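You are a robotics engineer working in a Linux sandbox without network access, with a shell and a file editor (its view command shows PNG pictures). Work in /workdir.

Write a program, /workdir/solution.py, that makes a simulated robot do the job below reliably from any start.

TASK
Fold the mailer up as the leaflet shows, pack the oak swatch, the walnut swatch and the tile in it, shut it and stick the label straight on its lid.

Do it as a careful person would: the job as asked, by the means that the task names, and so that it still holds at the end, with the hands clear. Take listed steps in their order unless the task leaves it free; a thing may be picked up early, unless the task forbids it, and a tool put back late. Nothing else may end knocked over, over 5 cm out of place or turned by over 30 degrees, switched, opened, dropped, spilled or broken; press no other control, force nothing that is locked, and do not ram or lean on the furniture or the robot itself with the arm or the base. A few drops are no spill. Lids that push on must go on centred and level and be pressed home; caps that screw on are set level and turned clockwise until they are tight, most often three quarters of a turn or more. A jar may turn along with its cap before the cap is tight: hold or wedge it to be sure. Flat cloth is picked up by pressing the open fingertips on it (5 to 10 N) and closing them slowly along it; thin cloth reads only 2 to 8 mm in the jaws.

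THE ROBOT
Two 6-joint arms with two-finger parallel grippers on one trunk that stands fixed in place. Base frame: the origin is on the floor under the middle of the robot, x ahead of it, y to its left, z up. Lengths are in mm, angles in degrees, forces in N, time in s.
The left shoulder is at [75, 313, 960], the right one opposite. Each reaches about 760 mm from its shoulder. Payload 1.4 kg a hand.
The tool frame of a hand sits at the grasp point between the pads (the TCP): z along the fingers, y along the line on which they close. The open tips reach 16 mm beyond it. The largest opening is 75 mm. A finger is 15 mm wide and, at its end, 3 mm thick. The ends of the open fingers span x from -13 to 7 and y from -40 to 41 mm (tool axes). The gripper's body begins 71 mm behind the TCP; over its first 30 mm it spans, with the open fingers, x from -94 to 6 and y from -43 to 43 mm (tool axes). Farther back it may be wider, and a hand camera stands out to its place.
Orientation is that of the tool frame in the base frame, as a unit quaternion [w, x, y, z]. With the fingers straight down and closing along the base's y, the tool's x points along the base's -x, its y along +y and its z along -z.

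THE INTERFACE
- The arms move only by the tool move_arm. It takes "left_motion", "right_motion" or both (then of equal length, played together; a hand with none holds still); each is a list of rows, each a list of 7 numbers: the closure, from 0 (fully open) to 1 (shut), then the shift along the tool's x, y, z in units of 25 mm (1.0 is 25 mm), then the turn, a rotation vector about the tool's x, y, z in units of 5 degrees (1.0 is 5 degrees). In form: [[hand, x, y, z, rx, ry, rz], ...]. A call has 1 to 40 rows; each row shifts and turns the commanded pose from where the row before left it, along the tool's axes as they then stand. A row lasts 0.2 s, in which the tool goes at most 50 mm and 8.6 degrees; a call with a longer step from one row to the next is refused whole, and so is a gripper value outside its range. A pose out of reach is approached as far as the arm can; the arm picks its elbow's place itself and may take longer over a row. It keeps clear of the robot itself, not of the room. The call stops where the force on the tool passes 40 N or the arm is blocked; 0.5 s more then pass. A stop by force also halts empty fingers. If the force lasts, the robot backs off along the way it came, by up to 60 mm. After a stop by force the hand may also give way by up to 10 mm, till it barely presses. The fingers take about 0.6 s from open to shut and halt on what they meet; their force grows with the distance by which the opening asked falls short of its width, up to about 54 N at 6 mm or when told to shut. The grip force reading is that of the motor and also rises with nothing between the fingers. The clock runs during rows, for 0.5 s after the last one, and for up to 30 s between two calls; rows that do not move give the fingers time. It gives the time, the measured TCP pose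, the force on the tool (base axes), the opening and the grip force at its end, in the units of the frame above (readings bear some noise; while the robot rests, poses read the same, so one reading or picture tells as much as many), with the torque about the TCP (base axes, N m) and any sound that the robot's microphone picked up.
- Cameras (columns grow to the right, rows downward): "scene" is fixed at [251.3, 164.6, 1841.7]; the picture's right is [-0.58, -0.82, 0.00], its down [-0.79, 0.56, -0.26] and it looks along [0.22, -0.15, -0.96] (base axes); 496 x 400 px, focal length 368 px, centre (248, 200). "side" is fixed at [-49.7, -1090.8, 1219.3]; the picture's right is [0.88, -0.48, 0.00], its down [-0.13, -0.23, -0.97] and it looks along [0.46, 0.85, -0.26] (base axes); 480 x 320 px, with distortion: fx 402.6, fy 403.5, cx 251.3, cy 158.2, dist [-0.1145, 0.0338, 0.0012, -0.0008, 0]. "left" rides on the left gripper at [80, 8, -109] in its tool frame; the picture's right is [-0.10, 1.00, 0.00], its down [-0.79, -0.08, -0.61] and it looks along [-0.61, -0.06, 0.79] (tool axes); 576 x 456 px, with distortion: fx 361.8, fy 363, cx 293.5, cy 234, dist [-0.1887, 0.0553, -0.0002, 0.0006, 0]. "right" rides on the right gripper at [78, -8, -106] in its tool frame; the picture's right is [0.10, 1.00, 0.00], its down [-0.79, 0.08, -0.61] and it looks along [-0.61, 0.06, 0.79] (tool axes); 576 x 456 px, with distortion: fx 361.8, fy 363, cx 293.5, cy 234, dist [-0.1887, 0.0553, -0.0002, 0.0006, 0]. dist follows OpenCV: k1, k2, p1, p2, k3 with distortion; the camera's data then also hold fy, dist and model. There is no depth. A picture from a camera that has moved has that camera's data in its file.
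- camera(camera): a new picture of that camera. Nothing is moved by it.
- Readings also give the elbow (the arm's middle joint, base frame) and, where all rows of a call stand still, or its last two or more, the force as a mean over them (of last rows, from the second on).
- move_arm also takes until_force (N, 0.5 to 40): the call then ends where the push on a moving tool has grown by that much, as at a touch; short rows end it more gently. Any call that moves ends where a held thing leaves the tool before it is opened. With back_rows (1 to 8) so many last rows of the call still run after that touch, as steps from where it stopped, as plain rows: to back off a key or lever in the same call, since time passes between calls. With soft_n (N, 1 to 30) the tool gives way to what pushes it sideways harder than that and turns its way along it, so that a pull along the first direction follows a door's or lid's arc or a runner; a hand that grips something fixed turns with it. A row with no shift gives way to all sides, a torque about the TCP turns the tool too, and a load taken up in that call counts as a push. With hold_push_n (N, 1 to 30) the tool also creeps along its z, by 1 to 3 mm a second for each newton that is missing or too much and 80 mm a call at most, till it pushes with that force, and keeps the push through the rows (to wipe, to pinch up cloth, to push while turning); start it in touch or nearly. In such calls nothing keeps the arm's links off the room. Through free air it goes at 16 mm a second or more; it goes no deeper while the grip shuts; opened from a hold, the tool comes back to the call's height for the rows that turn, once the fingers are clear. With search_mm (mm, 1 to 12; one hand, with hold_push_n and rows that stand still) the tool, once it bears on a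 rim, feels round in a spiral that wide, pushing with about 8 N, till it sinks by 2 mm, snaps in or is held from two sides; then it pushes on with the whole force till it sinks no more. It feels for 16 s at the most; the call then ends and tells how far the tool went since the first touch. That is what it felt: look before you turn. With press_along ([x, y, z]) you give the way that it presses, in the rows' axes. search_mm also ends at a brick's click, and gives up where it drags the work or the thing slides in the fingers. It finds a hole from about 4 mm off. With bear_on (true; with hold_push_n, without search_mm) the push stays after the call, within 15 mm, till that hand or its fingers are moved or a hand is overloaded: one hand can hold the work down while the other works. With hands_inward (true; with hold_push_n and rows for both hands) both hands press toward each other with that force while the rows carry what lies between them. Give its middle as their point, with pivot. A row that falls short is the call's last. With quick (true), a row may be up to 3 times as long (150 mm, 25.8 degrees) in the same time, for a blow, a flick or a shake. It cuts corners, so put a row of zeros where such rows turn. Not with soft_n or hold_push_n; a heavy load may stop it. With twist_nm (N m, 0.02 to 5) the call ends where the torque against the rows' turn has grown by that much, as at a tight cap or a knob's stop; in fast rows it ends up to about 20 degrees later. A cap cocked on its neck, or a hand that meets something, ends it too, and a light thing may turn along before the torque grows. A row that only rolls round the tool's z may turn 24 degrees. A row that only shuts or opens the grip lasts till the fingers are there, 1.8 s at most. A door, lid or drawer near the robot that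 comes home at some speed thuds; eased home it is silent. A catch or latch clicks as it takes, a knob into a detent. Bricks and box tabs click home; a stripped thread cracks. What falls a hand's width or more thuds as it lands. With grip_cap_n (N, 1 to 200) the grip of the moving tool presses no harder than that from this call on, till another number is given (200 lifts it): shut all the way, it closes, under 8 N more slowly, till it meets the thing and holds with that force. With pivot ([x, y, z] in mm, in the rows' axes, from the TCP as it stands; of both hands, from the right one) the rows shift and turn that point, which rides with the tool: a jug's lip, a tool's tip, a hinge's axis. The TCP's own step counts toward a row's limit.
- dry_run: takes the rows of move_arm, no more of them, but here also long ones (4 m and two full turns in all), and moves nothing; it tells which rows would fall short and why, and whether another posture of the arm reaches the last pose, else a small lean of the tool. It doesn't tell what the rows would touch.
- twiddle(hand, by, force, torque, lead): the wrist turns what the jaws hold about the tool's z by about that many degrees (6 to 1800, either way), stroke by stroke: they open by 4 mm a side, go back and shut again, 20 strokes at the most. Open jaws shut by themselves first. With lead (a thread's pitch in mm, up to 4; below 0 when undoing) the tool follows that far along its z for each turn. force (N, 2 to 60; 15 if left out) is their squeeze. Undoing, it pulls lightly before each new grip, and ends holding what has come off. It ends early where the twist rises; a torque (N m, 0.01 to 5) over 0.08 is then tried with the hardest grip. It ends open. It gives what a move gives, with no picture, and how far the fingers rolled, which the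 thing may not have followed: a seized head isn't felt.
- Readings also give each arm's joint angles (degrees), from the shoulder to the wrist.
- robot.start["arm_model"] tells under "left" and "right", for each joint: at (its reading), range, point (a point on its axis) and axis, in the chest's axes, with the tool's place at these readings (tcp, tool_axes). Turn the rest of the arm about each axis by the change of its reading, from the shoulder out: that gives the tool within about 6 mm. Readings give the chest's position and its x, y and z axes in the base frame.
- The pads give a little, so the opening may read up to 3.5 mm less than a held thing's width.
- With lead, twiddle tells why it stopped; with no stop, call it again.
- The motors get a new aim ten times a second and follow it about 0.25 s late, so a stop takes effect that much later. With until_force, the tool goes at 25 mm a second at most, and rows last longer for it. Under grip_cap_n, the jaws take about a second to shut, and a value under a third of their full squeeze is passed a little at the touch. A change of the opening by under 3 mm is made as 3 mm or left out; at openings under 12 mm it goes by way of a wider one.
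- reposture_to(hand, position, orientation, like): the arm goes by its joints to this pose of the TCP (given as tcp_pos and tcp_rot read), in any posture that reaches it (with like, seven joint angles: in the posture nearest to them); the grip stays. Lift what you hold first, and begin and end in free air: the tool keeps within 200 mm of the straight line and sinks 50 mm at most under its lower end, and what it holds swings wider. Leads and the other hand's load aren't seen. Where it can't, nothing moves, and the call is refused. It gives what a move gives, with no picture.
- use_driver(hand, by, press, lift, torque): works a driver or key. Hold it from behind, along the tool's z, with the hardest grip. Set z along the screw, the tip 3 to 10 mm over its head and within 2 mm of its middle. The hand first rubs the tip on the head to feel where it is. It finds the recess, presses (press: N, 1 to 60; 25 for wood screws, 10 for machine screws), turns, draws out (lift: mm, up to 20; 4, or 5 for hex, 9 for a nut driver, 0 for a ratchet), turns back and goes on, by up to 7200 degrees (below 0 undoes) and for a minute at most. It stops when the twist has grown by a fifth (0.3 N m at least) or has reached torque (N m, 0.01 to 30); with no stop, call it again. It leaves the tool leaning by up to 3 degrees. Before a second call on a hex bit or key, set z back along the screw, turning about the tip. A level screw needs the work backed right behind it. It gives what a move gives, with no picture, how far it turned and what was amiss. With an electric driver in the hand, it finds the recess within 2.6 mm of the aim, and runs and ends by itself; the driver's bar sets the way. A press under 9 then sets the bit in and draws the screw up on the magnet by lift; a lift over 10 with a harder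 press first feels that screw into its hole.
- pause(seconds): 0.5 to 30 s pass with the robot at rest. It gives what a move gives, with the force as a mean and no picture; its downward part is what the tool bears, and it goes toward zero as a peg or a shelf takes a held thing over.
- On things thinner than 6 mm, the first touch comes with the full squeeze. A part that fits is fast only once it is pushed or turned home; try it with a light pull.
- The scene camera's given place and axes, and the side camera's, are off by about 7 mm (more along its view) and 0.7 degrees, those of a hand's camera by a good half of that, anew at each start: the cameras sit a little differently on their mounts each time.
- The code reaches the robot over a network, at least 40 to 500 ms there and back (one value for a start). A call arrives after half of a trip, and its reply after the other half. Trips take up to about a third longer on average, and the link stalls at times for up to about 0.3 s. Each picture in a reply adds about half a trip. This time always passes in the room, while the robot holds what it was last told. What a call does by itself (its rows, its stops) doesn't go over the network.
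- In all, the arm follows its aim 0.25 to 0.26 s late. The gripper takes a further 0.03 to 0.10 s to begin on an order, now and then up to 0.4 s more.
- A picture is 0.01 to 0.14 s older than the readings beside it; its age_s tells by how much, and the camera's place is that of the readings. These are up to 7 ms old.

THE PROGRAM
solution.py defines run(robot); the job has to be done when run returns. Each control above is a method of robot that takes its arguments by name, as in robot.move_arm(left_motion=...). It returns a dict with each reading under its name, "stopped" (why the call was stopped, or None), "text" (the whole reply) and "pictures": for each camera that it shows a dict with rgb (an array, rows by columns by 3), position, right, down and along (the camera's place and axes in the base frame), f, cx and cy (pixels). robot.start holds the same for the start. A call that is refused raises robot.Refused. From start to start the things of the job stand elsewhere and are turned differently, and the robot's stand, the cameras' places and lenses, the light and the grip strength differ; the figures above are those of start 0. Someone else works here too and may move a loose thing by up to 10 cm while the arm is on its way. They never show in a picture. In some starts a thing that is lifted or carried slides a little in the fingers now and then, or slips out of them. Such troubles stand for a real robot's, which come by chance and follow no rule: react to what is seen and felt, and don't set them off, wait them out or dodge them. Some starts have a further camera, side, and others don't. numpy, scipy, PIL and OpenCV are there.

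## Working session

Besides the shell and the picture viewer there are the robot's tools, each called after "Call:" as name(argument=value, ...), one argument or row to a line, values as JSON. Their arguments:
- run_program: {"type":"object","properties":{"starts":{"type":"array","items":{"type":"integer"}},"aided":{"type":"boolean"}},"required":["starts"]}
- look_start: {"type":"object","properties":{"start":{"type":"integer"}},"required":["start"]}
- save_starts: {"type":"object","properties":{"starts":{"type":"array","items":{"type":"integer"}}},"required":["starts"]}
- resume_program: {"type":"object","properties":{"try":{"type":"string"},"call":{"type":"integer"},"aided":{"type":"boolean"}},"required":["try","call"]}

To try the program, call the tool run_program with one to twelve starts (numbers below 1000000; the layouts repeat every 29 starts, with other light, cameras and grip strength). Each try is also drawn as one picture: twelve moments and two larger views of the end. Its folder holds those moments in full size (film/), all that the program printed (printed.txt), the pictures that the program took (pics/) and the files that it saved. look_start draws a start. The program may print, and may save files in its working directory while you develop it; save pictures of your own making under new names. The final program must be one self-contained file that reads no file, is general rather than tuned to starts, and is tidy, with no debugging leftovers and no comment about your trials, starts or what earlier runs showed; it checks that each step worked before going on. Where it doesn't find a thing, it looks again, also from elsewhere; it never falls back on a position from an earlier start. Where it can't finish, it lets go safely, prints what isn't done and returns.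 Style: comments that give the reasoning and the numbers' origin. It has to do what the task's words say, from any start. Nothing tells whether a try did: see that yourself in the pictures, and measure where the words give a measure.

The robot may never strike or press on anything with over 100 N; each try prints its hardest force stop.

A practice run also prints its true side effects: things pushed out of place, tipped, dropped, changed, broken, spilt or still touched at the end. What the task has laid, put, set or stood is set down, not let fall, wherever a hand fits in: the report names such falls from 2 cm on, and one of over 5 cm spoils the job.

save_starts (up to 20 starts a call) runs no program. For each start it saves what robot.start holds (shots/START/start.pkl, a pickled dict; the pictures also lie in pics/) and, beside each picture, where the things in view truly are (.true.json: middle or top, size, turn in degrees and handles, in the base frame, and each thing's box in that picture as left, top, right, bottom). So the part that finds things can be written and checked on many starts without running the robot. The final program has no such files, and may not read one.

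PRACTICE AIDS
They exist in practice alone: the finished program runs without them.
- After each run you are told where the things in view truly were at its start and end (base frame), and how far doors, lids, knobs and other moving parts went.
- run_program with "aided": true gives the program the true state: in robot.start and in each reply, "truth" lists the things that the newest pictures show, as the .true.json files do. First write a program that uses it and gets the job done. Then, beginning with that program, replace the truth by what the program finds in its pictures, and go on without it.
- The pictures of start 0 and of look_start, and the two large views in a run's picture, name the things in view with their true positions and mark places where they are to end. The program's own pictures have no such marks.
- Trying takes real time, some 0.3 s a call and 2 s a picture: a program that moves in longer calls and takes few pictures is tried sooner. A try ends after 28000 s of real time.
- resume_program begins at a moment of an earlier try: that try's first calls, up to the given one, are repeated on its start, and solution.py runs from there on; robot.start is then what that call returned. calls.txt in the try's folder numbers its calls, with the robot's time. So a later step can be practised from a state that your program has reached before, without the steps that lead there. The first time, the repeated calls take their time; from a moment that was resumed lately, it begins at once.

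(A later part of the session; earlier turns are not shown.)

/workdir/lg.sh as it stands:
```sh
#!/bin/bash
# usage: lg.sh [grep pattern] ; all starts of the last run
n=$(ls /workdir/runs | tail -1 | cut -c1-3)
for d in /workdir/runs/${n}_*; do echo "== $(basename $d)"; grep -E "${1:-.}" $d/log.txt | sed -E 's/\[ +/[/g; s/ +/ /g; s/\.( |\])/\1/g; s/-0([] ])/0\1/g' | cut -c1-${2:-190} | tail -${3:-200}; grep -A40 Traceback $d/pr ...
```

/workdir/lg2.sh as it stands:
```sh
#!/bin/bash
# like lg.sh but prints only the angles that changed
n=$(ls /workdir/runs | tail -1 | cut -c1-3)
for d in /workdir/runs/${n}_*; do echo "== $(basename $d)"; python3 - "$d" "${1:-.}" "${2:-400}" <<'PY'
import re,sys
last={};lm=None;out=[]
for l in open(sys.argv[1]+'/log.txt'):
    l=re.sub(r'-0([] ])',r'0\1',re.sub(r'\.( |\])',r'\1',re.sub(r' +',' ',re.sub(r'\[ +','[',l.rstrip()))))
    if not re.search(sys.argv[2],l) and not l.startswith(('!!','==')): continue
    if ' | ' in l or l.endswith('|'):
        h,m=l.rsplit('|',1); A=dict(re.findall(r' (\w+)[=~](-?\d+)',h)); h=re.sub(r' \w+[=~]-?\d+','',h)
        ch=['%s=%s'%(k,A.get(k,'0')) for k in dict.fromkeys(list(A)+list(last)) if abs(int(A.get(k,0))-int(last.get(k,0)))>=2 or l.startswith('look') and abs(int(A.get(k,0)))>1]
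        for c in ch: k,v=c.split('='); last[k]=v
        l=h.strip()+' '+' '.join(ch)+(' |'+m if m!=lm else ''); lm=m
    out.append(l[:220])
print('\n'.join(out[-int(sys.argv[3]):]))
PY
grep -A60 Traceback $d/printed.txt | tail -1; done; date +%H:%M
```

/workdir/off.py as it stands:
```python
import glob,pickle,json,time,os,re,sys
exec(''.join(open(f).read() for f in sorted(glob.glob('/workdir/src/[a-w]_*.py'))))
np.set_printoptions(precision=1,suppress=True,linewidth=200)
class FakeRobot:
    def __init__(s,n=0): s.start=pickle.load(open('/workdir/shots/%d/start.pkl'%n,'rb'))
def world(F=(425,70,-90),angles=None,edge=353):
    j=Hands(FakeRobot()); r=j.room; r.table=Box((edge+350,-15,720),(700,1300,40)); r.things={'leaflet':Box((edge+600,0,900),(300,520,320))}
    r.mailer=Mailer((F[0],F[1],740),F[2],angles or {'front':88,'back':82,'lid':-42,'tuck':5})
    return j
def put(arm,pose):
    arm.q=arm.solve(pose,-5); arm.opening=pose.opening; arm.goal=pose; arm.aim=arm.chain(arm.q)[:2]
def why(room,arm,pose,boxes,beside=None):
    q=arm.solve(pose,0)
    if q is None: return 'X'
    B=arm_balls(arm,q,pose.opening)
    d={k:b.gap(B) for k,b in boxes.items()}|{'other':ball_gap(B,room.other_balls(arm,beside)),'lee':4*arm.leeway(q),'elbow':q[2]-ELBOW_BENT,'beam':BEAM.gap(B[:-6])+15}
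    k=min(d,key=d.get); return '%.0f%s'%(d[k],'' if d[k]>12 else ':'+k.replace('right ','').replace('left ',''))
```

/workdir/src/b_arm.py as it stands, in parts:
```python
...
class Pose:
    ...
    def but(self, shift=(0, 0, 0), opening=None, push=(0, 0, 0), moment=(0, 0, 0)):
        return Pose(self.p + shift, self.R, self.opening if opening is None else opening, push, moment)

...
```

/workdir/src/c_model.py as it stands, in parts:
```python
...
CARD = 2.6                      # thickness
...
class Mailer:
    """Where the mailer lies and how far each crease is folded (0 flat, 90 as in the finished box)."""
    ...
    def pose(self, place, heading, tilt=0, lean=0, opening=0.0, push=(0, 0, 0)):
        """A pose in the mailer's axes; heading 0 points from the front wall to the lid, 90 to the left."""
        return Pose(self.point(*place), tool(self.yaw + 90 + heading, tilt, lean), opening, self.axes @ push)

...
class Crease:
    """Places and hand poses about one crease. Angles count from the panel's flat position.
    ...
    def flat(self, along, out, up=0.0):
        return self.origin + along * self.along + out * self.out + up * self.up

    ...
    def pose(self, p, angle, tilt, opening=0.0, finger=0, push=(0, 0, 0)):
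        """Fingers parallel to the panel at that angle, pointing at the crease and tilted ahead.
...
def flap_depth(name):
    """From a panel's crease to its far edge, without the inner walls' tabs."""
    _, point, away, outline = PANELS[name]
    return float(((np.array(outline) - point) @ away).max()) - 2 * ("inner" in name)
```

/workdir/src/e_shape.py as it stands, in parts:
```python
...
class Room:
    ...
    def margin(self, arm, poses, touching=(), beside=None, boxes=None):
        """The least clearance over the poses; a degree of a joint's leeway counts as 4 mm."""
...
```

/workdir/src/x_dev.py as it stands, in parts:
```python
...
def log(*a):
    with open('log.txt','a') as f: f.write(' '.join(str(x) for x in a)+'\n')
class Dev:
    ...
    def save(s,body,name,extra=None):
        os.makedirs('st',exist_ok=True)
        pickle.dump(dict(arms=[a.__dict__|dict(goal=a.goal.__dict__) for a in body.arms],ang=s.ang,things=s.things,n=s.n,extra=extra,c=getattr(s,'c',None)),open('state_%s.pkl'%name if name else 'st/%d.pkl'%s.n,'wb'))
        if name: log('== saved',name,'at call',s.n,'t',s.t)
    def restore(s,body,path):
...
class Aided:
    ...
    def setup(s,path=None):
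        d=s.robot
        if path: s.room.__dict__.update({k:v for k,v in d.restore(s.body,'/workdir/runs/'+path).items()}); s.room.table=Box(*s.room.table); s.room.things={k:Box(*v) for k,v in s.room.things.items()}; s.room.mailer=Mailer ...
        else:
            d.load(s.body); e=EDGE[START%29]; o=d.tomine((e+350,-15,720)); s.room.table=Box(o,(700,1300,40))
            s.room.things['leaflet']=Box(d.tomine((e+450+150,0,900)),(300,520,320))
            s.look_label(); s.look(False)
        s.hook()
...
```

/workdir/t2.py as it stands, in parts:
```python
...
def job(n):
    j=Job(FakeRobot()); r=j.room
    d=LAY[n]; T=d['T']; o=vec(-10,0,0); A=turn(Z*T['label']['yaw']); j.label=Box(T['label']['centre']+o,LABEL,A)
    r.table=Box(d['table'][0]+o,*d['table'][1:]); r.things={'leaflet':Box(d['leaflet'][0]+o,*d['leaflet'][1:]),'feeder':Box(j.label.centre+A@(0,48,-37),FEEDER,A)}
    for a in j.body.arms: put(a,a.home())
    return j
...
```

```bash
cd /workdir && ./lg2.sh '^(>>|look)' | cut -c1-170 | grep -v "Traceback"
```

```text
== 064_start0
== frame [6.7 -5.5 1.8] -0.4 edge 350
look start  | 438 -3 741 y-88 t0 off [0 0] 0.0
== saved start60 at call 60 t 98.0
>> #60 set the oak swatch aside
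look park 
== saved park80 at call 80 t 124.9
>> #80 set the tile aside
look park 
== saved park100 at call 100 t 153.2
>> #100 slide the blank into place [405 30 741.8]
look slide_once  | 433 10 741 y-58 t0 off [6 7.4] -2.0
== saved slide_once115 at call 115 t 176.8
>> #115 slide the blank into place [405 30 741.8]
look slide_once  | 423 26 742 y-25 t0 off [7.3 6 ] 1.0
== saved slide_once129 at call 129 t 200.1
>> #129 slide the blank into place [405 30 741.8]
!! #135 stopped stopped in row 11 (left hand): the force on the tool passed its limit at 40 N (the readings are from after the stop); the commanded pose is now the measur
look slide_once  | 421 32 742 y-16 t0 off [22.9 -3.3] -16.4
== saved slide_once141 at call 141 t 220.6
>> #141 set the oak swatch aside
look park  | 421 32 742 y-16 t0 off [0 0] 0.0
== saved park161 at call 161 t 246.8
>> #161 set the tile aside
look park 
== saved park179 at call 179 t 271.6
>> #179 lift the front wall's edge
look start_flap F=17 | 421 31 742 y-16 t0 off [0.3 -1 ] 0.0
== saved start_flap199 at call 199 t 303.1
>> #199 fold up the front wall
look fold_front F=32 | 421 31 741 y-16 t0 off [0 0] 0.0
== saved fold_front226 at call 226 t 355.6
>> #226 fold up the front wall
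look fold_front F=86 RFe=-9 LFe=-9
== saved fold_front256 at call 256 t 411.4
>> #256 lift the tuck flap's edge
look start_flap F=85 RFe=-9 LFe=-9 tuck=20 | 422 32 742 y-16 t0 off [0.7 1.2] 0.0
== saved start_flap274 at call 274 t 439.3
>> #274 fold up the back wall
look fold_back F=85 B=77 RFe=-9 LFe=-9 RBe=-9 LBe=-9 lid=-46 tuck=10 | 422 33 741 y-15 t0 off [-0.3 1 ] 1.0
== saved fold_back305 at call 305 t 505.8
>> #305 carry the mailer into place [400 15 741.8]
look carry F=86 B=72 RFe=-9 LFe=-9 RBe=-9 LBe=-9 lid=-46 tuck=10 | 387 18 741 y-89 t0 off [2 -6.2] -0.4
== saved carry330 at call 330 t 542.9
>> #330 fold in the right ears
look fold_ears F=86 B=78 RFe=88 LFe=-9 RBe=88 LBe=-9 lid=-48 tuck=10 | 397 18 742 y-85 t0 off [0.2 10 ] 4.0
== saved fold_ears372 at call 372 t 633.1
>> #372 fold in the left ears
!! #388 left hand out of reach, approached as far as the arm can row 4 (row 4: joint 4 at its end (1 is at the shoulder); short by 6.0 mm and 0.0 degrees)
!! trouble fold_ears the left hand met something on its way
!! FAILED the left hand can't reach [364 104 992]
== oak swatch [-354.5 227.8 8 ] -85.0 0
== walnut swatch [-315.8 314.7 8 ] 95.0 0
== tile [-392.2 140.7 8 ] 100.0 0
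== label [368 213.7 75 ] -20.0 0
== 064_start1
== frame [-9.6 5.5 3.5] 1.0 edge 234
look start  | 424 -99 741 y-68 t0 off [0 0] 0.0
== saved start60 at call 60 t 108.9
>> #60 set the oak swatch aside
!! trouble park the fingers missed the oak swatch
look park 
== saved park76 at call 76 t 134.9
>> #76 set the walnut swatch aside
look park 
== saved park95 at call 95 t 167.3
>> #95 set the tile aside
look park 
== saved park113 at call 113 t 198.4
>> #113 slide the blank into place [390 30 743.5]
look slide_once  | 423 -38 742 y-38 t0 off [6.7 7.1] -2.0
== saved slide_once128 at call 128 t 226.0
>> #128 slide the blank into place [390 30 743.5]
look slide_once  | 409 18 742 y-11 t0 off [4.2 2 ] -5.0
== saved slide_once142 at call 142 t 252.7
>> #142 set the oak swatch aside
look park  | 409 18 742 y-11 t0 off [0 0] 0.0
== saved park162 at call 162 t 284.0
>> #162 lift the front wall's edge
look start_flap  | 410 17 742 y-11 t0 off [1.2 -0.8] 0.0
== saved start_flap182 at call 182 t 321.9
>> #182 lift the front wall's edge
look start_flap F=2 | 410 16 742 y-11 t0 off [0.2 -1 ] 0.0
== saved start_flap202 at call 202 t 358.4
>> #202 lift the front wall's edge
look start_flap F=7 | 411 15 742 y-11 t0 off [1.2 -0.8] 0.0
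== saved start_flap221 at call 221 t 393.8
>> #221 lift the front wall's edge
look start_flap F=19 | 411 16 742 y-11 t0 off [-0.2 1 ] 0.0
== saved start_flap241 at call 241 t 430.3
>> #241 fold up the front wall
look fold_front F=32 | 411 17 741 y-11 t0 off [-0.2 1 ] 0.0
== saved fold_front267 at call 267 t 488.8
>> #267 fold up the front wall
look fold_front F=34 | 411 18 741 y-11 t0 off [-0.2 1 ] 0.0
== saved fold_front292 at call 292 t 546.0
>> #292 fold up the front wall
look fold_front F=35 | 411 19 742 y-11 t0 off [-0.2 1 ] 0.0
== saved fold_front318 at call 318 t 604.2
>> #318 fold up the front wall
look fold_front F=36 | 411 19 741 y-11 t0 off [0 0] 0.0
== saved fold_front342 at call 342 t 659.5
>> #342 fold up the front wall
look fold_front F=36 | 411 20 741 y-11 t0 off [-0.2 1 ] 0.0
== saved fold_front368 at call 368 t 717.4
!! FAILED several tries to fold up the front wall came to nothing
== oak swatch [137 301.7 8 ] 10.0 0
== walnut swatch [131 390.2 8 ] -161.0 0
== tile [-2.9 397.7 8 ] 26.0 0
== label [117.8 -407 75 ] -72.0 0
== 064_start19
== frame [-12.2 -2.1 2.8] 0.1 edge 334
look start  | 522 -180 741 y116 t0 off [0 0] 0.0
== saved start60 at call 60 t 101.1
>> #60 set the oak swatch aside
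look park 
== saved park77 at call 77 t 129.0
>> #77 set the walnut swatch aside
look park 
== saved park99 at call 99 t 161.4
>> #99 set the tile aside
look park 
== saved park118 at call 118 t 190.8
>> #118 slide the blank into place [390 30 742.8]
look slide_once  | 480 -128 741 y94 t0 off [-7.4 8.3] 10.0
== saved slide_once132 at call 132 t 215.7
>> #132 slide the blank into place [390 30 742.8]
look slide_once  | 441 -79 742 y63 t0 off [-10.8 8.6] 1.0
== saved slide_once147 at call 147 t 241.4
>> #147 slide the blank into place [390 30 742.8]
!! #154 stopped stopped in row 7 (right hand): the force on the tool passed its limit at 40 N (the readings are from after the stop); the commanded pose is now the measur
look slide_once  | 436 -66 742 y55 t0 off [-9.9 -44.7] 24.0
== saved slide_once160 at call 160 t 263.7
>> #160 slide the blank into place [390 30 742.8]
look slide_once  | 408 -15 742 y26 t0 off [-10.2 -2.3] 3.0
== saved slide_once175 at call 175 t 289.9
>> #175 slide the blank into place [390 30 742.8]
look slide_once  | 402 31 742 y1 t0 off [-0.5 -1.2] 1.1
== saved slide_once189 at call 189 t 315.0
>> #189 lift the front wall's edge
look start_flap F=16 | 403 29 742 y1 t0 off [1 -2] 0.0
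== saved start_flap208 at call 208 t 348.8
>> #208 fold up the front wall
!! #221 stopped stopped in row 2 (right hand): the held thing left the tool; the commanded pose is now the measured one
look fold_front F=49 | 402 37 741 y0 t0 off [-0.9 8 ] -1.0
== saved fold_front235 at call 235 t 405.2
>> #235 fold up the front wall
look fold_front F=84 RFe=-5 LFe=-5 | 403 37 742 y0 t0 off [1 0] 0.0
== saved fold_front263 at call 263 t 463.4
>> #263 lift the tuck flap's edge
look start_flap F=84 RFe=-5 LFe=-5 tuck=19 | 403 38 742 y0 t0 off [0 1] 0.0
== saved start_flap281 at call 281 t 494.6
>> #281 fold up the back wall
look fold_back F=84 B=78 RFe=-5 LFe=-5 RBe=-12 LBe=-12 lid=-45 tuck=9 | 402 35 741 y1 t0 off [-1 -3] 1.0
== saved fold_back316 at call 316 t 569.2
>> #316 carry the mailer into place [389 15 742.8]
look carry F=85 B=74 RFe=-5 LFe=-5 RBe=-11 LBe=-11 lid=-45 tuck=9 | 398 14 741 y-89 t0 off [3.2 -3.5] 0.1
== saved carry341 at call 341 t 610.5
>> #341 fold in the right ears
look fold_ears F=84 B=78 RFe=89 LFe=-5 RBe=87 LBe=-11 lid=-46 tuck=9 Rw=-2 | 404 15 742 y-87 t0 off [-0.9 6 ] 2.0
== saved fold_ears379 at call 379 t 702.7
>> #379 fold in the left ears
look fold_ears F=85 B=78 RFe=89 LFe=88 RBe=87 LBe=88 lid=-46 tuck=10 | 405 15 741 y-88 t0 off [0.1 1 ] -1.0
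== saved fold_ears421 at call 421 t 801.2
>> #421 roll up the left side wall
look roll_side F=85 B=79 RFe=89 LFe=83 RBe=87 LBe=88 Lo=46 Lt=39 Li=66 lid=-46 tuck=10 | 407 13 741 y-88 t0 off [2.1 1.9] 0.0
== saved roll_side474 at call 474 t 898.6
>> #474 roll up the left side wall
!! #500 stopped stopped in row 1 (left hand): the force on the tool passed its limit at 41 N (the readings are from after the stop); the commanded pose is now the measure
!! trouble roll_side the left hand was stopped: stopped in row 1 (left hand): the force on the tool passed its limit at 41 N (the readings are from after the stop); the c
look roll_side F=85 B=79 RFe=89 LFe=81 RBe=87 LBe=88 Lo=40 Lt=40 Li=66 lid=-46 tuck=10 | 417 4 741 y-92 t0 off [9.3 9.7] -4.0
== saved roll_side515 at call 515 t 965.2
>> #515 roll up the left side wall
!! #539 stopped stopped in row 3 (left hand): the force on the tool passed its limit at 40 N (the readings are from after the stop); the commanded pose is now the measure
!! trouble roll_side the left hand was stopped: stopped in row 3 (left hand): the force on the tool passed its limit at 40 N (the readings are from after the stop); the c
look roll_side F=85 B=79 RFe=89 LFe=86 RBe=86 LBe=88 Lo=40 Lt=40 Li=66 lid=-46 tuck=10 | 425 -5 741 y-97 t0 off [8.7 8.3] -5.0
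== saved roll_side554 at call 554 t 1029.6
>> #554 set the walnut swatch aside
look park F=85 B=79 RFe=89 LFe=86 RBe=86 LBe=88 Lo=40 Lt=40 Li=66 lid=-46 tuck=10 | 425 -5 741 y-97 t0 off [0 0] 0.0
== saved park576 at call 576 t 1059.5
>> #576 roll up the left side wall
!! #599 stopped stopped in row 2 (left hand): the force on the tool passed its limit at 40 N (the readings are from after the stop); the commanded pose is now the measure
!! trouble roll_side the left hand was stopped: stopped in row 2 (left hand): the force on the tool passed its limit at 40 N (the readings are from after the stop); the c
look roll_side F=85 B=79 RFe=89 LFe=80 RBe=87 LBe=88 Lo=40 Lt=40 Li=66 lid=-46 tuck=10 | 433 -12 741 y-100 t0 off [6 8.8] -3.0
== saved roll_side614 at call 614 t 1123.1
>> #614 roll up the left side wall
!! #639 stopped stopped in row 1 (left hand): the force on the tool passed its limit at 40 N (the readings are from after the stop); the commanded pose is now the measure
!! trouble roll_side the left hand was stopped: stopped in row 1 (left hand): the force on the tool passed its limit at 40 N (the readings are from after the stop); the c
look roll_side F=85 B=79 RFe=89 LFe=88 RBe=87 LBe=88 Lo=15 Lt=39 Li=66 lid=-46 tuck=10 | 438 -21 741 y-102 t0 off [8 6.5] -2.0
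== saved roll_side654 at call 654 t 1188.8
>> #654 carry the mailer into place [389 15 742.8]
look carry F=85 B=73 RFe=89 LFe=88 RBe=87 LBe=88 Lo=16 Lt=39 Li=66 lid=-46 tuck=10 | 400 19 741 y-88 t0 off [-1.8 -1.4] 1.1
== saved carry677 at call 677 t 1223.6
!! FAILED several tries to roll up the left side wall came to nothing
== oak swatch [-397.6 46.9 8 ] 105.0 0
== walnut swatch [-288.1 174.2 8 ] 89.0 0
== tile [-224.5 247 8 ] -99.0 0
== label [523.8 42.7 75 ] -18.0 0
== 064_start4
== frame [-10.1 -6.4 1.8] -0.3 edge 186
look start  | 488 -71 741 y48 t0 off [0 0] 0.0
== saved start60 at call 60 t 104.2
>> #60 set the oak swatch aside
look park 
== saved park82 at call 82 t 137.7
>> #82 set the walnut swatch aside
look park 
== saved park102 at call 102 t 167.9
>> #102 set the tile aside
!! trouble park the fingers missed the tile
look park 
== saved park118 at call 118 t 193.1
>> #118 slide the blank into place [390 30 741.8]
look slide_once  | 447 -16 742 y27 t0 off [13.1 -21.2] 11.0
== saved slide_once133 at call 133 t 220.2
>> #133 slide the blank into place [390 30 741.8]
!! #139 stopped stopped in row 5 (right hand): the force on the tool passed its limit at 40 N (the readings are from after the stop); the commanded pose is now the measur
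look slide_once  | 443 -12 742 y25 t0 off [43.2 -48.1] 24.7
== saved slide_once145 at call 145 t 241.4
>> #145 slide the blank into place [390 30 741.8]
look slide_once  | 410 26 742 y8 t0 off [10.5 -9.9] 7.7
== saved slide_once160 at call 160 t 268.8
>> #160 lift the front wall's edge
look start_flap F=6 | 412 24 742 y8 t0 off [1.7 -2.3] 0.0
== saved start_flap178 at call 178 t 302.9
>> #178 lift the front wall's edge
look start_flap F=20 | 413 23 742 y8 t0 off [0.9 -1.1] 0.0
== saved start_flap198 at call 198 t 338.2
>> #198 fold up the front wall
look fold_front F=33 | 414 22 742 y8 t0 off [0.9 -1.1] 0.0
== saved fold_front228 at call 228 t 399.8
>> #228 fold up the front wall
!! #241 stopped stopped in row 21 (right hand): the held thing left the tool; the commanded pose is now the measured one
!! trouble fold_front the right hand was stopped: stopped in row 21 (right hand): the held thing left the tool; the commanded pose is now the measured one
look fold_front F=57 | 407 64 742 y9 t0 off [-1.1 42.6] 1.0
== saved fold_front256 at call 256 t 450.6
>> #256 fold up the front wall
!! #268 stopped stopped in row 20 (right hand): the held thing left the tool; the commanded pose is now the measured one
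!! trouble fold_front the right hand was stopped: stopped in row 20 (right hand): the held thing left the tool; the commanded pose is now the measured one
look fold_front F=57 | 401 91 742 y10 t0 off [-1.7 27.6] 1.0
== saved fold_front283 at call 283 t 502.4
>> #283 set the walnut swatch aside
look park F=57 | 401 91 742 y10 t0 off [0 0] 0.0
== saved park304 at call 304 t 531.8
>> #304 slide the blank into place [390 30 741.8]
look slide_once F=53 | 404 28 742 y3 t0 off [4.5 -7.9] 2.7
== saved slide_once319 at call 319 t 563.2
>> #319 fold up the front wall
!! #332 stopped stopped in row 21 (right hand): the held thing left the tool; the commanded pose is now the measured one
!! trouble fold_front the right hand was stopped: stopped in row 21 (right hand): the held thing left the tool; the commanded pose is now the measured one
look fold_front F=58 | 399 49 742 y3 t0 off [-3.9 21.2] 0.0
== saved fold_front347 at call 347 t 617.5
>> #347 fold up the front wall
!! #361 stopped stopped in row 2 (right hand): the force on the tool passed its limit at 43 N (the readings are from after the stop); the commanded pose is now the measur
look fold_front F=58 | 398 68 741 y4 t0 off [0 19] 1.0
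== saved fold_front375 at call 375 t 677.1
!! FAILED several tries to fold up the front wall came to nothing
== oak swatch [209.8 176.8 8 ] 171.0 0
== walnut swatch [168.2 268.9 8 ] -179.0 0
== tile [-39.9 375.7 8 ] 0.0 0
== label [-125.1 -398.2 75 ] -90.0 0
05:10
```

```bash
cd /workdir && sed -i "s/if name: log('== saved'/if name and 0: log('== saved'/" src/x_dev.py && cat > lg3.sh <<'E'
#!/bin/bash
# lg3.sh run from to : log lines between calls
python3 - "$@" <<'PY'
import re,sys,glob
d=glob.glob('/workdir/runs/'+sys.argv[1]+'*')[0]; a,b=int(sys.argv[2]),int(sys.argv[3]); n=0; last={}; lm=None
for l in open(d+'/log.txt'):
    l=re.sub(r'-0([] ])',r'0\1',re.sub(r'\.( |\])',r'\1',re.sub(r' +',' ',re.sub(r'\[ +','[',l.rstrip()))))
    m=re.search(r'#(\d+)',l); n=int(m.group(1)) if m else n
    if '|' in l:
        h,m=l.rsplit('|',1); A=dict(re.findall(r' (\w+)[=~](-?\d+)',h)); h=re.sub(r' \w+[=~]-?\d+','',h)
        ch=['%s=%s'%(k,A.get(k,'0')) for k in dict.fromkeys(list(A)+list(last)) if abs(int(A.get(k,0))-int(last.get(k,0)))>=2]
        for c in ch: k,v=c.split('='); last[k]=v
        l=h.strip()+' '+' '.join(ch)+(' |'+m if m!=lm else ''); lm=m
    if a<=n<=b and 'saved' not in l: print(l[:170])
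PY
E
chmod +x lg3.sh; ./lg3.sh 064_start1 242 262; ./lg3.sh 064_start19 209 228;  ./lg3.sh 064_start0 227 250; ls runs/064_start1/pics | wc -l; ls runs/064_start1/pics | sed -n '100,104p'
```

```text
#243 press l [8 29 15] e[1 4 3] F[-1 0 1] o0  | 411 16 742 y-11 t0
#245 settled l [5 24 11] e[-2 -1 -1] F[0 0 1] o0 
#246 press l [3 21 8] e[-4 -4 1] F[1 0 19] o0  | 411 16 741 y-11 t0
#248 approach r [32 -109 24] e[0 3 7] F[0 0 1] o45 
#250 settled r [31 -113 16] e[0 -1 0] F[-1 0 0] o45 
#251 fold_front r [34 -96 15] e[2 -9 -1] F[-2 -5 6] o45 
#252 fold_front r [25 -47 10] e[-6 -33 -22] F[-2 -8 3] o19 F=64
#253 settled r [26 -47 11] e[-6 -33 -21] F[0 -7 5] o19 F=57 | 411 16 742 y-11 t0
#255 fold_front r [31 -64 102] e[-1 0 -1] F[1 1 -1] o35 F=32 | 411 17 741 y-11 t0
#256 lift_off l [-1 24 42] e[-3 2 -4] F[0 0 -2] o0 
look fold_front  | 411 17 741 y-11 t0 off [-0.2 1 ] 0.0
#210 press l [10 26 11] e[3 2 -2] F[0 0 0] o0  | 403 29 742 y1 t0
#212 settled l [7 25 11] e[1 0 -1] F[1 -1 -4] o0 
#213 press l [7 24 10] e[0 0 4] F[0 0 20] o0  | 403 29 741 y1 t0
#215 approach r [25 -111 17] e[-6 1 0] F[0 -1 0] o44 
#217 settled r [32 -112 15] e[0 0 -1] F[0 0 0] o44 
#218 fold_front r [31 -89 16] e[0 -3 0] F[-1 -1 1] o44 
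#219 fold_front r [34 -42 33] e[2 -27 1] F[-4 -11 12] o20 F=94
!! #221 stopped stopped in row 2 (right hand): the held thing left the tool; the commanded pose is now the measured one
#221 settled r [42 -43 8] e[0 0 0] F[1 0 0] o19 F=54 | 405 39 742 y3 t0
#223 fold_front r [29 -63 98] e[-3 2 -5] F[0 0 -2] o35 F=49 | 403 37 742 y0 t0
#224 lift_off l [-1 36 36] e[-8 5 -12] F[0 0 -2] o0  | 402 37 741 y0 t0
look fold_front  | 402 37 741 y0 t0 off [-0.9 8 ] -1.0
#228 press l [0 25 12] e[-7 0 0] F[0 0 0] o0  | 421 31 741 y-16 t0
#229 settled l [5 25 12] e[-1 0 -1] F[0 0 1] o0 
#230 press l [5 24 11] e[-1 -1 4] F[-1 1 21] o0 
#232 approach r [44 -105 18] e[13 7 1] F[0 -1 0] o44 
#236 settled r [29 -113 15] e[-2 -1 -1] F[1 0 0] o44 F=28
#237 fold_front r [32 -87 20] e[0 -1 4] F[-2 -3 0] o44 
#238 fold_front r [29 -24 42] e[-2 -10 10] F[-2 -6 9] o22 F=123
#242 settled r [30 -14 32] e[-1 0 0] F[-3 -11 18] o24 F=143 RFe=-18 LFe=-18
#244 fold_front r [38 -60 100] e[6 4 -3] F[0 0 -3] o35 F=86 RFe=-9 LFe=-9
#245 lift_off l [-2 26 45] e[-8 1 -6] F[0 -1 -2] o0 
look fold_front  | 421 31 741 y-16 t0 off [0 0] 0.0
194
187_scene.png
188_left.json
188_left.png
189_right.json
189_right.png
```

```bash
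cd /workdir && ./lg3.sh 064_start1 163 172; ./lg3.sh 064_start1 222 231; ./lg3.sh 064_start4 161 168; ./lg3.sh 064_start0 180 189; ./lg3.sh 064_start1 61 70; ./lg3.sh 064_start4 103 112
```

```text
#164 approach l [31 -86 15] e[2 0 5] F[0 0 0] o75  | 409 18 742 y-11 t0
#168 settled l [25 -85 6] e[-3 1 -5] F[0 0 -1] o75 
#169 start_flap l [26 -87 5] e[-3 -1 0] F[1 0 21] o75  | 409 18 741 y-11 t0
#170 start_flap l [25 -77 31] e[-4 -3 5] F[-1 -1 -1] o75  | 410 17 742 y-11 t0
#171 start_flap l [22 -73 52] e[-7 1 -4] F[0 0 -1] o75 
look start_flap  | 410 17 742 y-11 t0 off [1.2 -0.8] 0.0
#223 approach l [29 -85 15] e[1 1 4] F[1 0 1] o74  | 411 15 742 y-11 t0
#227 settled l [28 -85 7] e[0 1 -3] F[2 -2 0] o74 
#228 start_flap l [27 -87 5] e[-1 0 1] F[1 -1 20] o74  | 411 15 741 y-11 t0
#229 start_flap l [26 -81 32] e[-2 -7 6] F[4 -2 -1] o75 F=19 | 411 16 742 y-11 t0
#230 start_flap l [24 -75 56] e[-4 -1 0] F[2 0 -2] o75 
look start_flap  | 411 16 742 y-11 t0 off [-0.2 1 ] 0.0
#162 approach l [33 -86 9] e[5 0 -1] F[-2 0 2] o75  | 410 26 742 y8 t0
#164 settled l [29 -86 10] e[1 0 -1] F[-2 1 0] o75 
#165 start_flap l [29 -89 8] e[1 -3 4] F[0 -2 22] o75  | 410 26 741 y8 t0
#166 start_flap l [31 -79 31] e[3 -5 5] F[-2 2 7] o75 F=6 | 412 24 741 y8 t0
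#167 start_flap l [28 -75 49] e[0 -2 -7] F[1 0 -1] o75  | 412 24 742 y8 t0
look start_flap  | 412 24 742 y8 t0 off [1.7 -2.3] 0.0
#181 approach l [18 -87 13] e[-10 -1 2] F[0 -1 1] o74  | 421 32 742 y-16 t0
#185 settled l [30 -87 12] e[1 -1 2] F[6 -3 -1] o74 
#186 start_flap l [26 -87 11] e[-2 -1 6] F[-2 2 23] o74  | 421 32 741 y-16 t0
#187 start_flap l [32 -77 32] e[3 -3 6] F[3 0 -1] o75 F=17 | 421 31 742 y-16 t0
#188 start_flap l [31 -74 55] e[3 0 -1] F[2 -1 -2] o75 
look start_flap  | 421 31 742 y-16 t0 off [0.3 -1 ] 0.0
#62 approach l [-407 208 11] e[3 3 5] F[0 0 1] o66  | 424 -99 741 y-68 t0
#64 settled l [-410 206 5] e[0 0 -1] F[-1 -1 1] o66 
#65 take_sample l [-410 206 6] e[0 1 0] F[-1 0 1] o24 
#66 take_sample l [-410 206 6] e[0 1 0] F[1 0 0] o0 
#67 take_sample l [-410 203 31] e[0 -3 -3] F[0 -1 -1] o66 
!! trouble park the fingers missed the oak swatch
#68 withdraw l [-411 204 32] e[-1 1 1] F[0 0 -2] o75 
#69 withdraw l [-422 188 82] e[-2 3 5] F[1 2 -1] o75 
#70 withdraw r [122 -145 233] e[-1 0 0] F[-1 -3 -2] o75 
#104 approach l [208 425 7] e[1 0 2] F[-1 0 1] o66  | 488 -71 741 y48 t0
#106 settled l [207 424 5] e[0 0 0] F[0 1 -1] o66 
#107 take_sample l [207 424 5] e[0 0 0] F[0 1 1] o24 
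#108 take_sample l [207 424 5] e[0 0 0] F[1 0 0] o0 
#109 take_sample l [205 426 32] e[-2 2 -1] F[2 -1 -2] o66 
!! trouble park the fingers missed the tile
#110 withdraw l [205 426 32] e[0 0 0] F[0 -1 -1] o75 
#111 withdraw l [195 433 80] e[-2 -1 -1] F[0 -1 -2] o75 
#112 withdraw r [-237 -14 238] e[1 0 1] F[-2 2 -2] o75 
```

```bash
cd /workdir && cat > t5.py <<'E'
from t2 import *
j=job(0); r=j.room
for name,arm,along in (('front',j.left,22),('front',j.left,-25),('front',j.left,-50),('front',j.right,-25),('tuck',j.left,0)):
  for P in ((390,30,0),(410,20,-10),(410,20,10),(400,55,0)):
    M=Mailer((*P[:2],740),P[2]); c=Crease(M,name); o=[]
    for tilt in (0,5,10,15,20,25):
        pv=c.flat(along,flap_depth(name)+4.5-75,CARD/2)
        ps=[c.pose(pv,88,tilt,75,1,-Z*20),c.pose(pv,88,tilt,75,1).but(Z*40),c.pose(pv,128,tilt,68,1,-Z*22)]
        o.append('%4.0f'%r.margin(arm,ps,boxes={}))
    print(name,arm.name,along,P,*o)
E
python3 t5.py
```

```text
front left 22 (390, 30, 0) -inf  -10   14   26   35   39
front left 22 (410, 20, -10) -inf -inf    1   20   31   41
front left 22 (410, 20, 10) -inf -inf -inf   -6   13   23
front left 22 (400, 55, 0) -inf    8   22   32   41   48
front left -25 (390, 30, 0)   20   27   35   26   11   -3
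front left -25 (410, 20, -10)   11   21   32   41   35   19
front left -25 (410, 20, 10) -inf   -4   13   22   28   16
front left -25 (400, 55, 0)   27   33   41   36   20    6
front left -50 (390, 30, 0)   31   36   19    3  -12  -25
front left -50 (410, 20, -10)   26   33   41   29   12   -3
front left -50 (410, 20, 10)    6   14   23   20    6   -5
front left -50 (400, 55, 0)   37   42   29   13   -3  -17
front right -25 (390, 30, 0) -inf -inf -inf   22   26   11
front right -25 (410, 20, -10) -inf -inf -inf -inf    8   16
front right -25 (410, 20, 10) -inf -inf   19   30   40   46
front right -25 (400, 55, 0) -inf -inf -inf -inf   12   22
tuck left 0 (390, 30, 0)   63   68   75   67   49   32
tuck left 0 (410, 20, -10)   49   55   64   72   79   86
tuck left 0 (410, 20, 10)   61   65   59   41   23    6
tuck left 0 (400, 55, 0)   64   69   76   78   60   42
```

```bash
cd /workdir && ./lg3.sh 064_start19 422 466
```

```text
#423 approach r [86 29 49] e[-4 -2 1] F[2 0 0] o34  | 405 15 741 y-88 t0
#424 settled r [90 30 47] e[0 -1 -2] F[1 -1 1] o34 
#425 roll_side r [91 31 46] e[1 0 -2] F[1 1 1] o2 RBe=90 | 406 13 742 y-88 t0
#426 roll_side r [88 22 38] e[-2 2 -2] F[0 0 9] o2 B=92
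#427 roll_side r [94 22 37] e[-1 1 -3] F[0 1 2] o2 Ro=5 | 406 13 749 y-88 t5
#429 approach l [-251 -8 12] e[-7 -7 0] F[0 0 2] o0  | 406 13 749 y-88 t4
#432 settled l [-244 0 12] e[0 1 0] F[-1 0 0] o0 
#433 roll_side l [-214 -2 11] e[2 -2 -1] F[-1 1 -1] o0 
#434 roll_side r [89 23 38] e[-1 2 -3] F[0 -1 9] o2 Lo=7 Lt=4 Li=3 Ro=0 | 406 13 742 y-88 t0
#435 roll_side l [-90 2 82] e[5 3 -4] F[-3 -1 2] o66 LFe=90 LBe=90 Lo=90 Lt=23 Li=13 | 407 13 742 y-88 t0
#436 roll_side l [-74 1 63] e[5 2 -8] F[-3 0 2] o66 Lt=61 | 407 13 741 y-88 t0
#437 settled l [-76 1 71] e[3 1 -1] F[1 5 -1] o66 Lt=56 Li=9
#438 roll_side l [-68 1 59] e[3 1 2] F[-2 -1 3] o56 Lt=67 Li=24
#439 settled l [-68 1 58] e[3 1 2] F[-1 0 3] o56 
#440 roll_side l [-70 1 44] e[3 2 1] F[-2 -1 5] o44 Li=57
#441 settled l [-71 2 43] e[3 2 0] F[-1 1 3] o44 
#442 roll_side l [-79 1 31] e[2 2 1] F[-1 -1 3] o26 Lt=70 Li=87
#443 settled l [-80 0 29] e[2 1 -1] F[1 1 2] o26 
#444 roll_side l [-89 1 26] e[1 1 2] F[1 1 5] o9 Lt=68 Li=112 | 406 12 741 y-88 t0
#445 settled l [-88 1 26] e[2 1 2] F[1 -1 5] o9 
#446 roll_side l [-88 0 26] e[2 1 1] F[2 0 5] o9 
#448 roll_side l [-87 2 27] e[3 3 3] F[2 2 12] o9 
#449 roll_side l [-87 0 20] e[3 1 -4] F[2 2 18] o10 
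#450 roll_side l [-88 -4 10] e[3 -3 -14] F[4 4 10] o10 
#451 let_go l [-88 -4 8] e[-1 -1 -2] F[0 -1 2] o31 Lt=64 Li=106
#452 let_go l [-94 -11 69] e[-6 -7 -11] F[-2 -2 -1] o28 LFe=87 Lo=76 Lt=42 Li=75 | 407 13 742 y-89 t0
#453 roll_side l [-93 -7 76] e[-5 -4 -4] F[0 0 1] o0 LBe=88 Lo=56 Lt=39 Li=69
#455 press l [-92 4 70] e[-4 -3 -3] F[0 0 1] o0 Lo=49 Lt=42 Li=74
#457 settled l [-89 6 71] e[-1 -1 -3] F[-1 -4 -1] o0 
#458 press l [-88 8 69] e[0 1 2] F[2 3 11] o0 Lt=44 Li=76 | 407 13 741 y-89 t0
#459 latch l [-88 8 69] e[0 1 2] F[2 2 16] o0 
#460 lift_off l [-92 2 98] e[-4 -6 -11] F[-2 -1 -3] o0 LFe=83 Lo=46 Lt=39 Li=66 | 407 13 742 y-89 t0
#461 let_go r [87 19 36] e[-2 -4 -2] F[1 -1 0] o30 B=79 RBe=87 | 407 13 741 y-88 t0
#462 let_go r [87 20 82] e[-2 -3 -6] F[0 -1 0] o30 
#463 roll_side r [87 20 82] e[-2 -3 -7] F[1 -1 -1] o30 
look roll_side  | 407 13 741 y-88 t0 off [2.1 1.9] 0.0
```

```bash
cd /workdir && grep -l -i click runs/*/log.txt; for r in 044 045 046; do grep -i -B3 -A1 click runs/${r}_start0/log.txt | sed -E 's/ (F|B|[RL][FB]e|lid|tuck|[RL]w)[=~]-?[0-9]+//g; s/ +/ /g' | cut -c1-140 | head -12; done; grep -i -h "click" runs/04[4-6]_start0/calls.txt | head -3 | cut -c1-300
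```

```text
runs/045_start0/log.txt
runs/046_start0/log.txt
look Lo=90 Lt=76 Li=103 | 418 73 742 y-89 t0
#252 press l [-87. 32. 77.] e[1. 0. 4.] F[ 1. -1. 3.] o0 Lo=90 Lt=76 Li=103 | 418 73 742 y-89 t0
#253 settled l [-87. 31. 73.] e[ 1. -1. -1.] F[ 0. -2. 1.] o0 Lo=90 Lt=76 Li=103 | 418 73 742 y-89 t0
!! #254 heard click, click
!! #254 heard: click, click
#254 press l [-87. 31. 68.] e[ 1. -1. 0.] F[ 0. -2. 11.] o0 Lo=90 Lt=81 Li=99 | 418 73 742 y-89 t0
#294 roll_side r [84. 2. 31.] e[-6. 3. 7.] F[ 0. -0. 8.] o15 Ro=89 Lo=90 Rt=79 Lt=93 Ri=90 Li=87 | 419 75 741 y-89 t0
#295 settled r [86. 3. 31.] e[-4. 3. 7.] F[-0. -1. 11.] o14 Ro=90 Lo=90 Rt=77 Lt=93 Ri=93 Li=87 | 419 75 741 y-89 t0
#296 roll_side r [86. 3. 31.] e[-4. 3. 7.] F[ 0. 1. 12.] o14 Ro=90 Lo=90 Rt=74 Lt=93 Ri=96 Li=87 | 419 75 741 y-89 t0
!! #298 heard click, click
!! #298 heard: click, click
#298 roll_side r [88. 5. 30.] e[-2. 5. 6.] F[ 0. -3. 16.] o9 Ro=90 Lo=90 Rt=81 Lt=94 Ri=99 Li=87 | 419 75 741 y-89 t0
```

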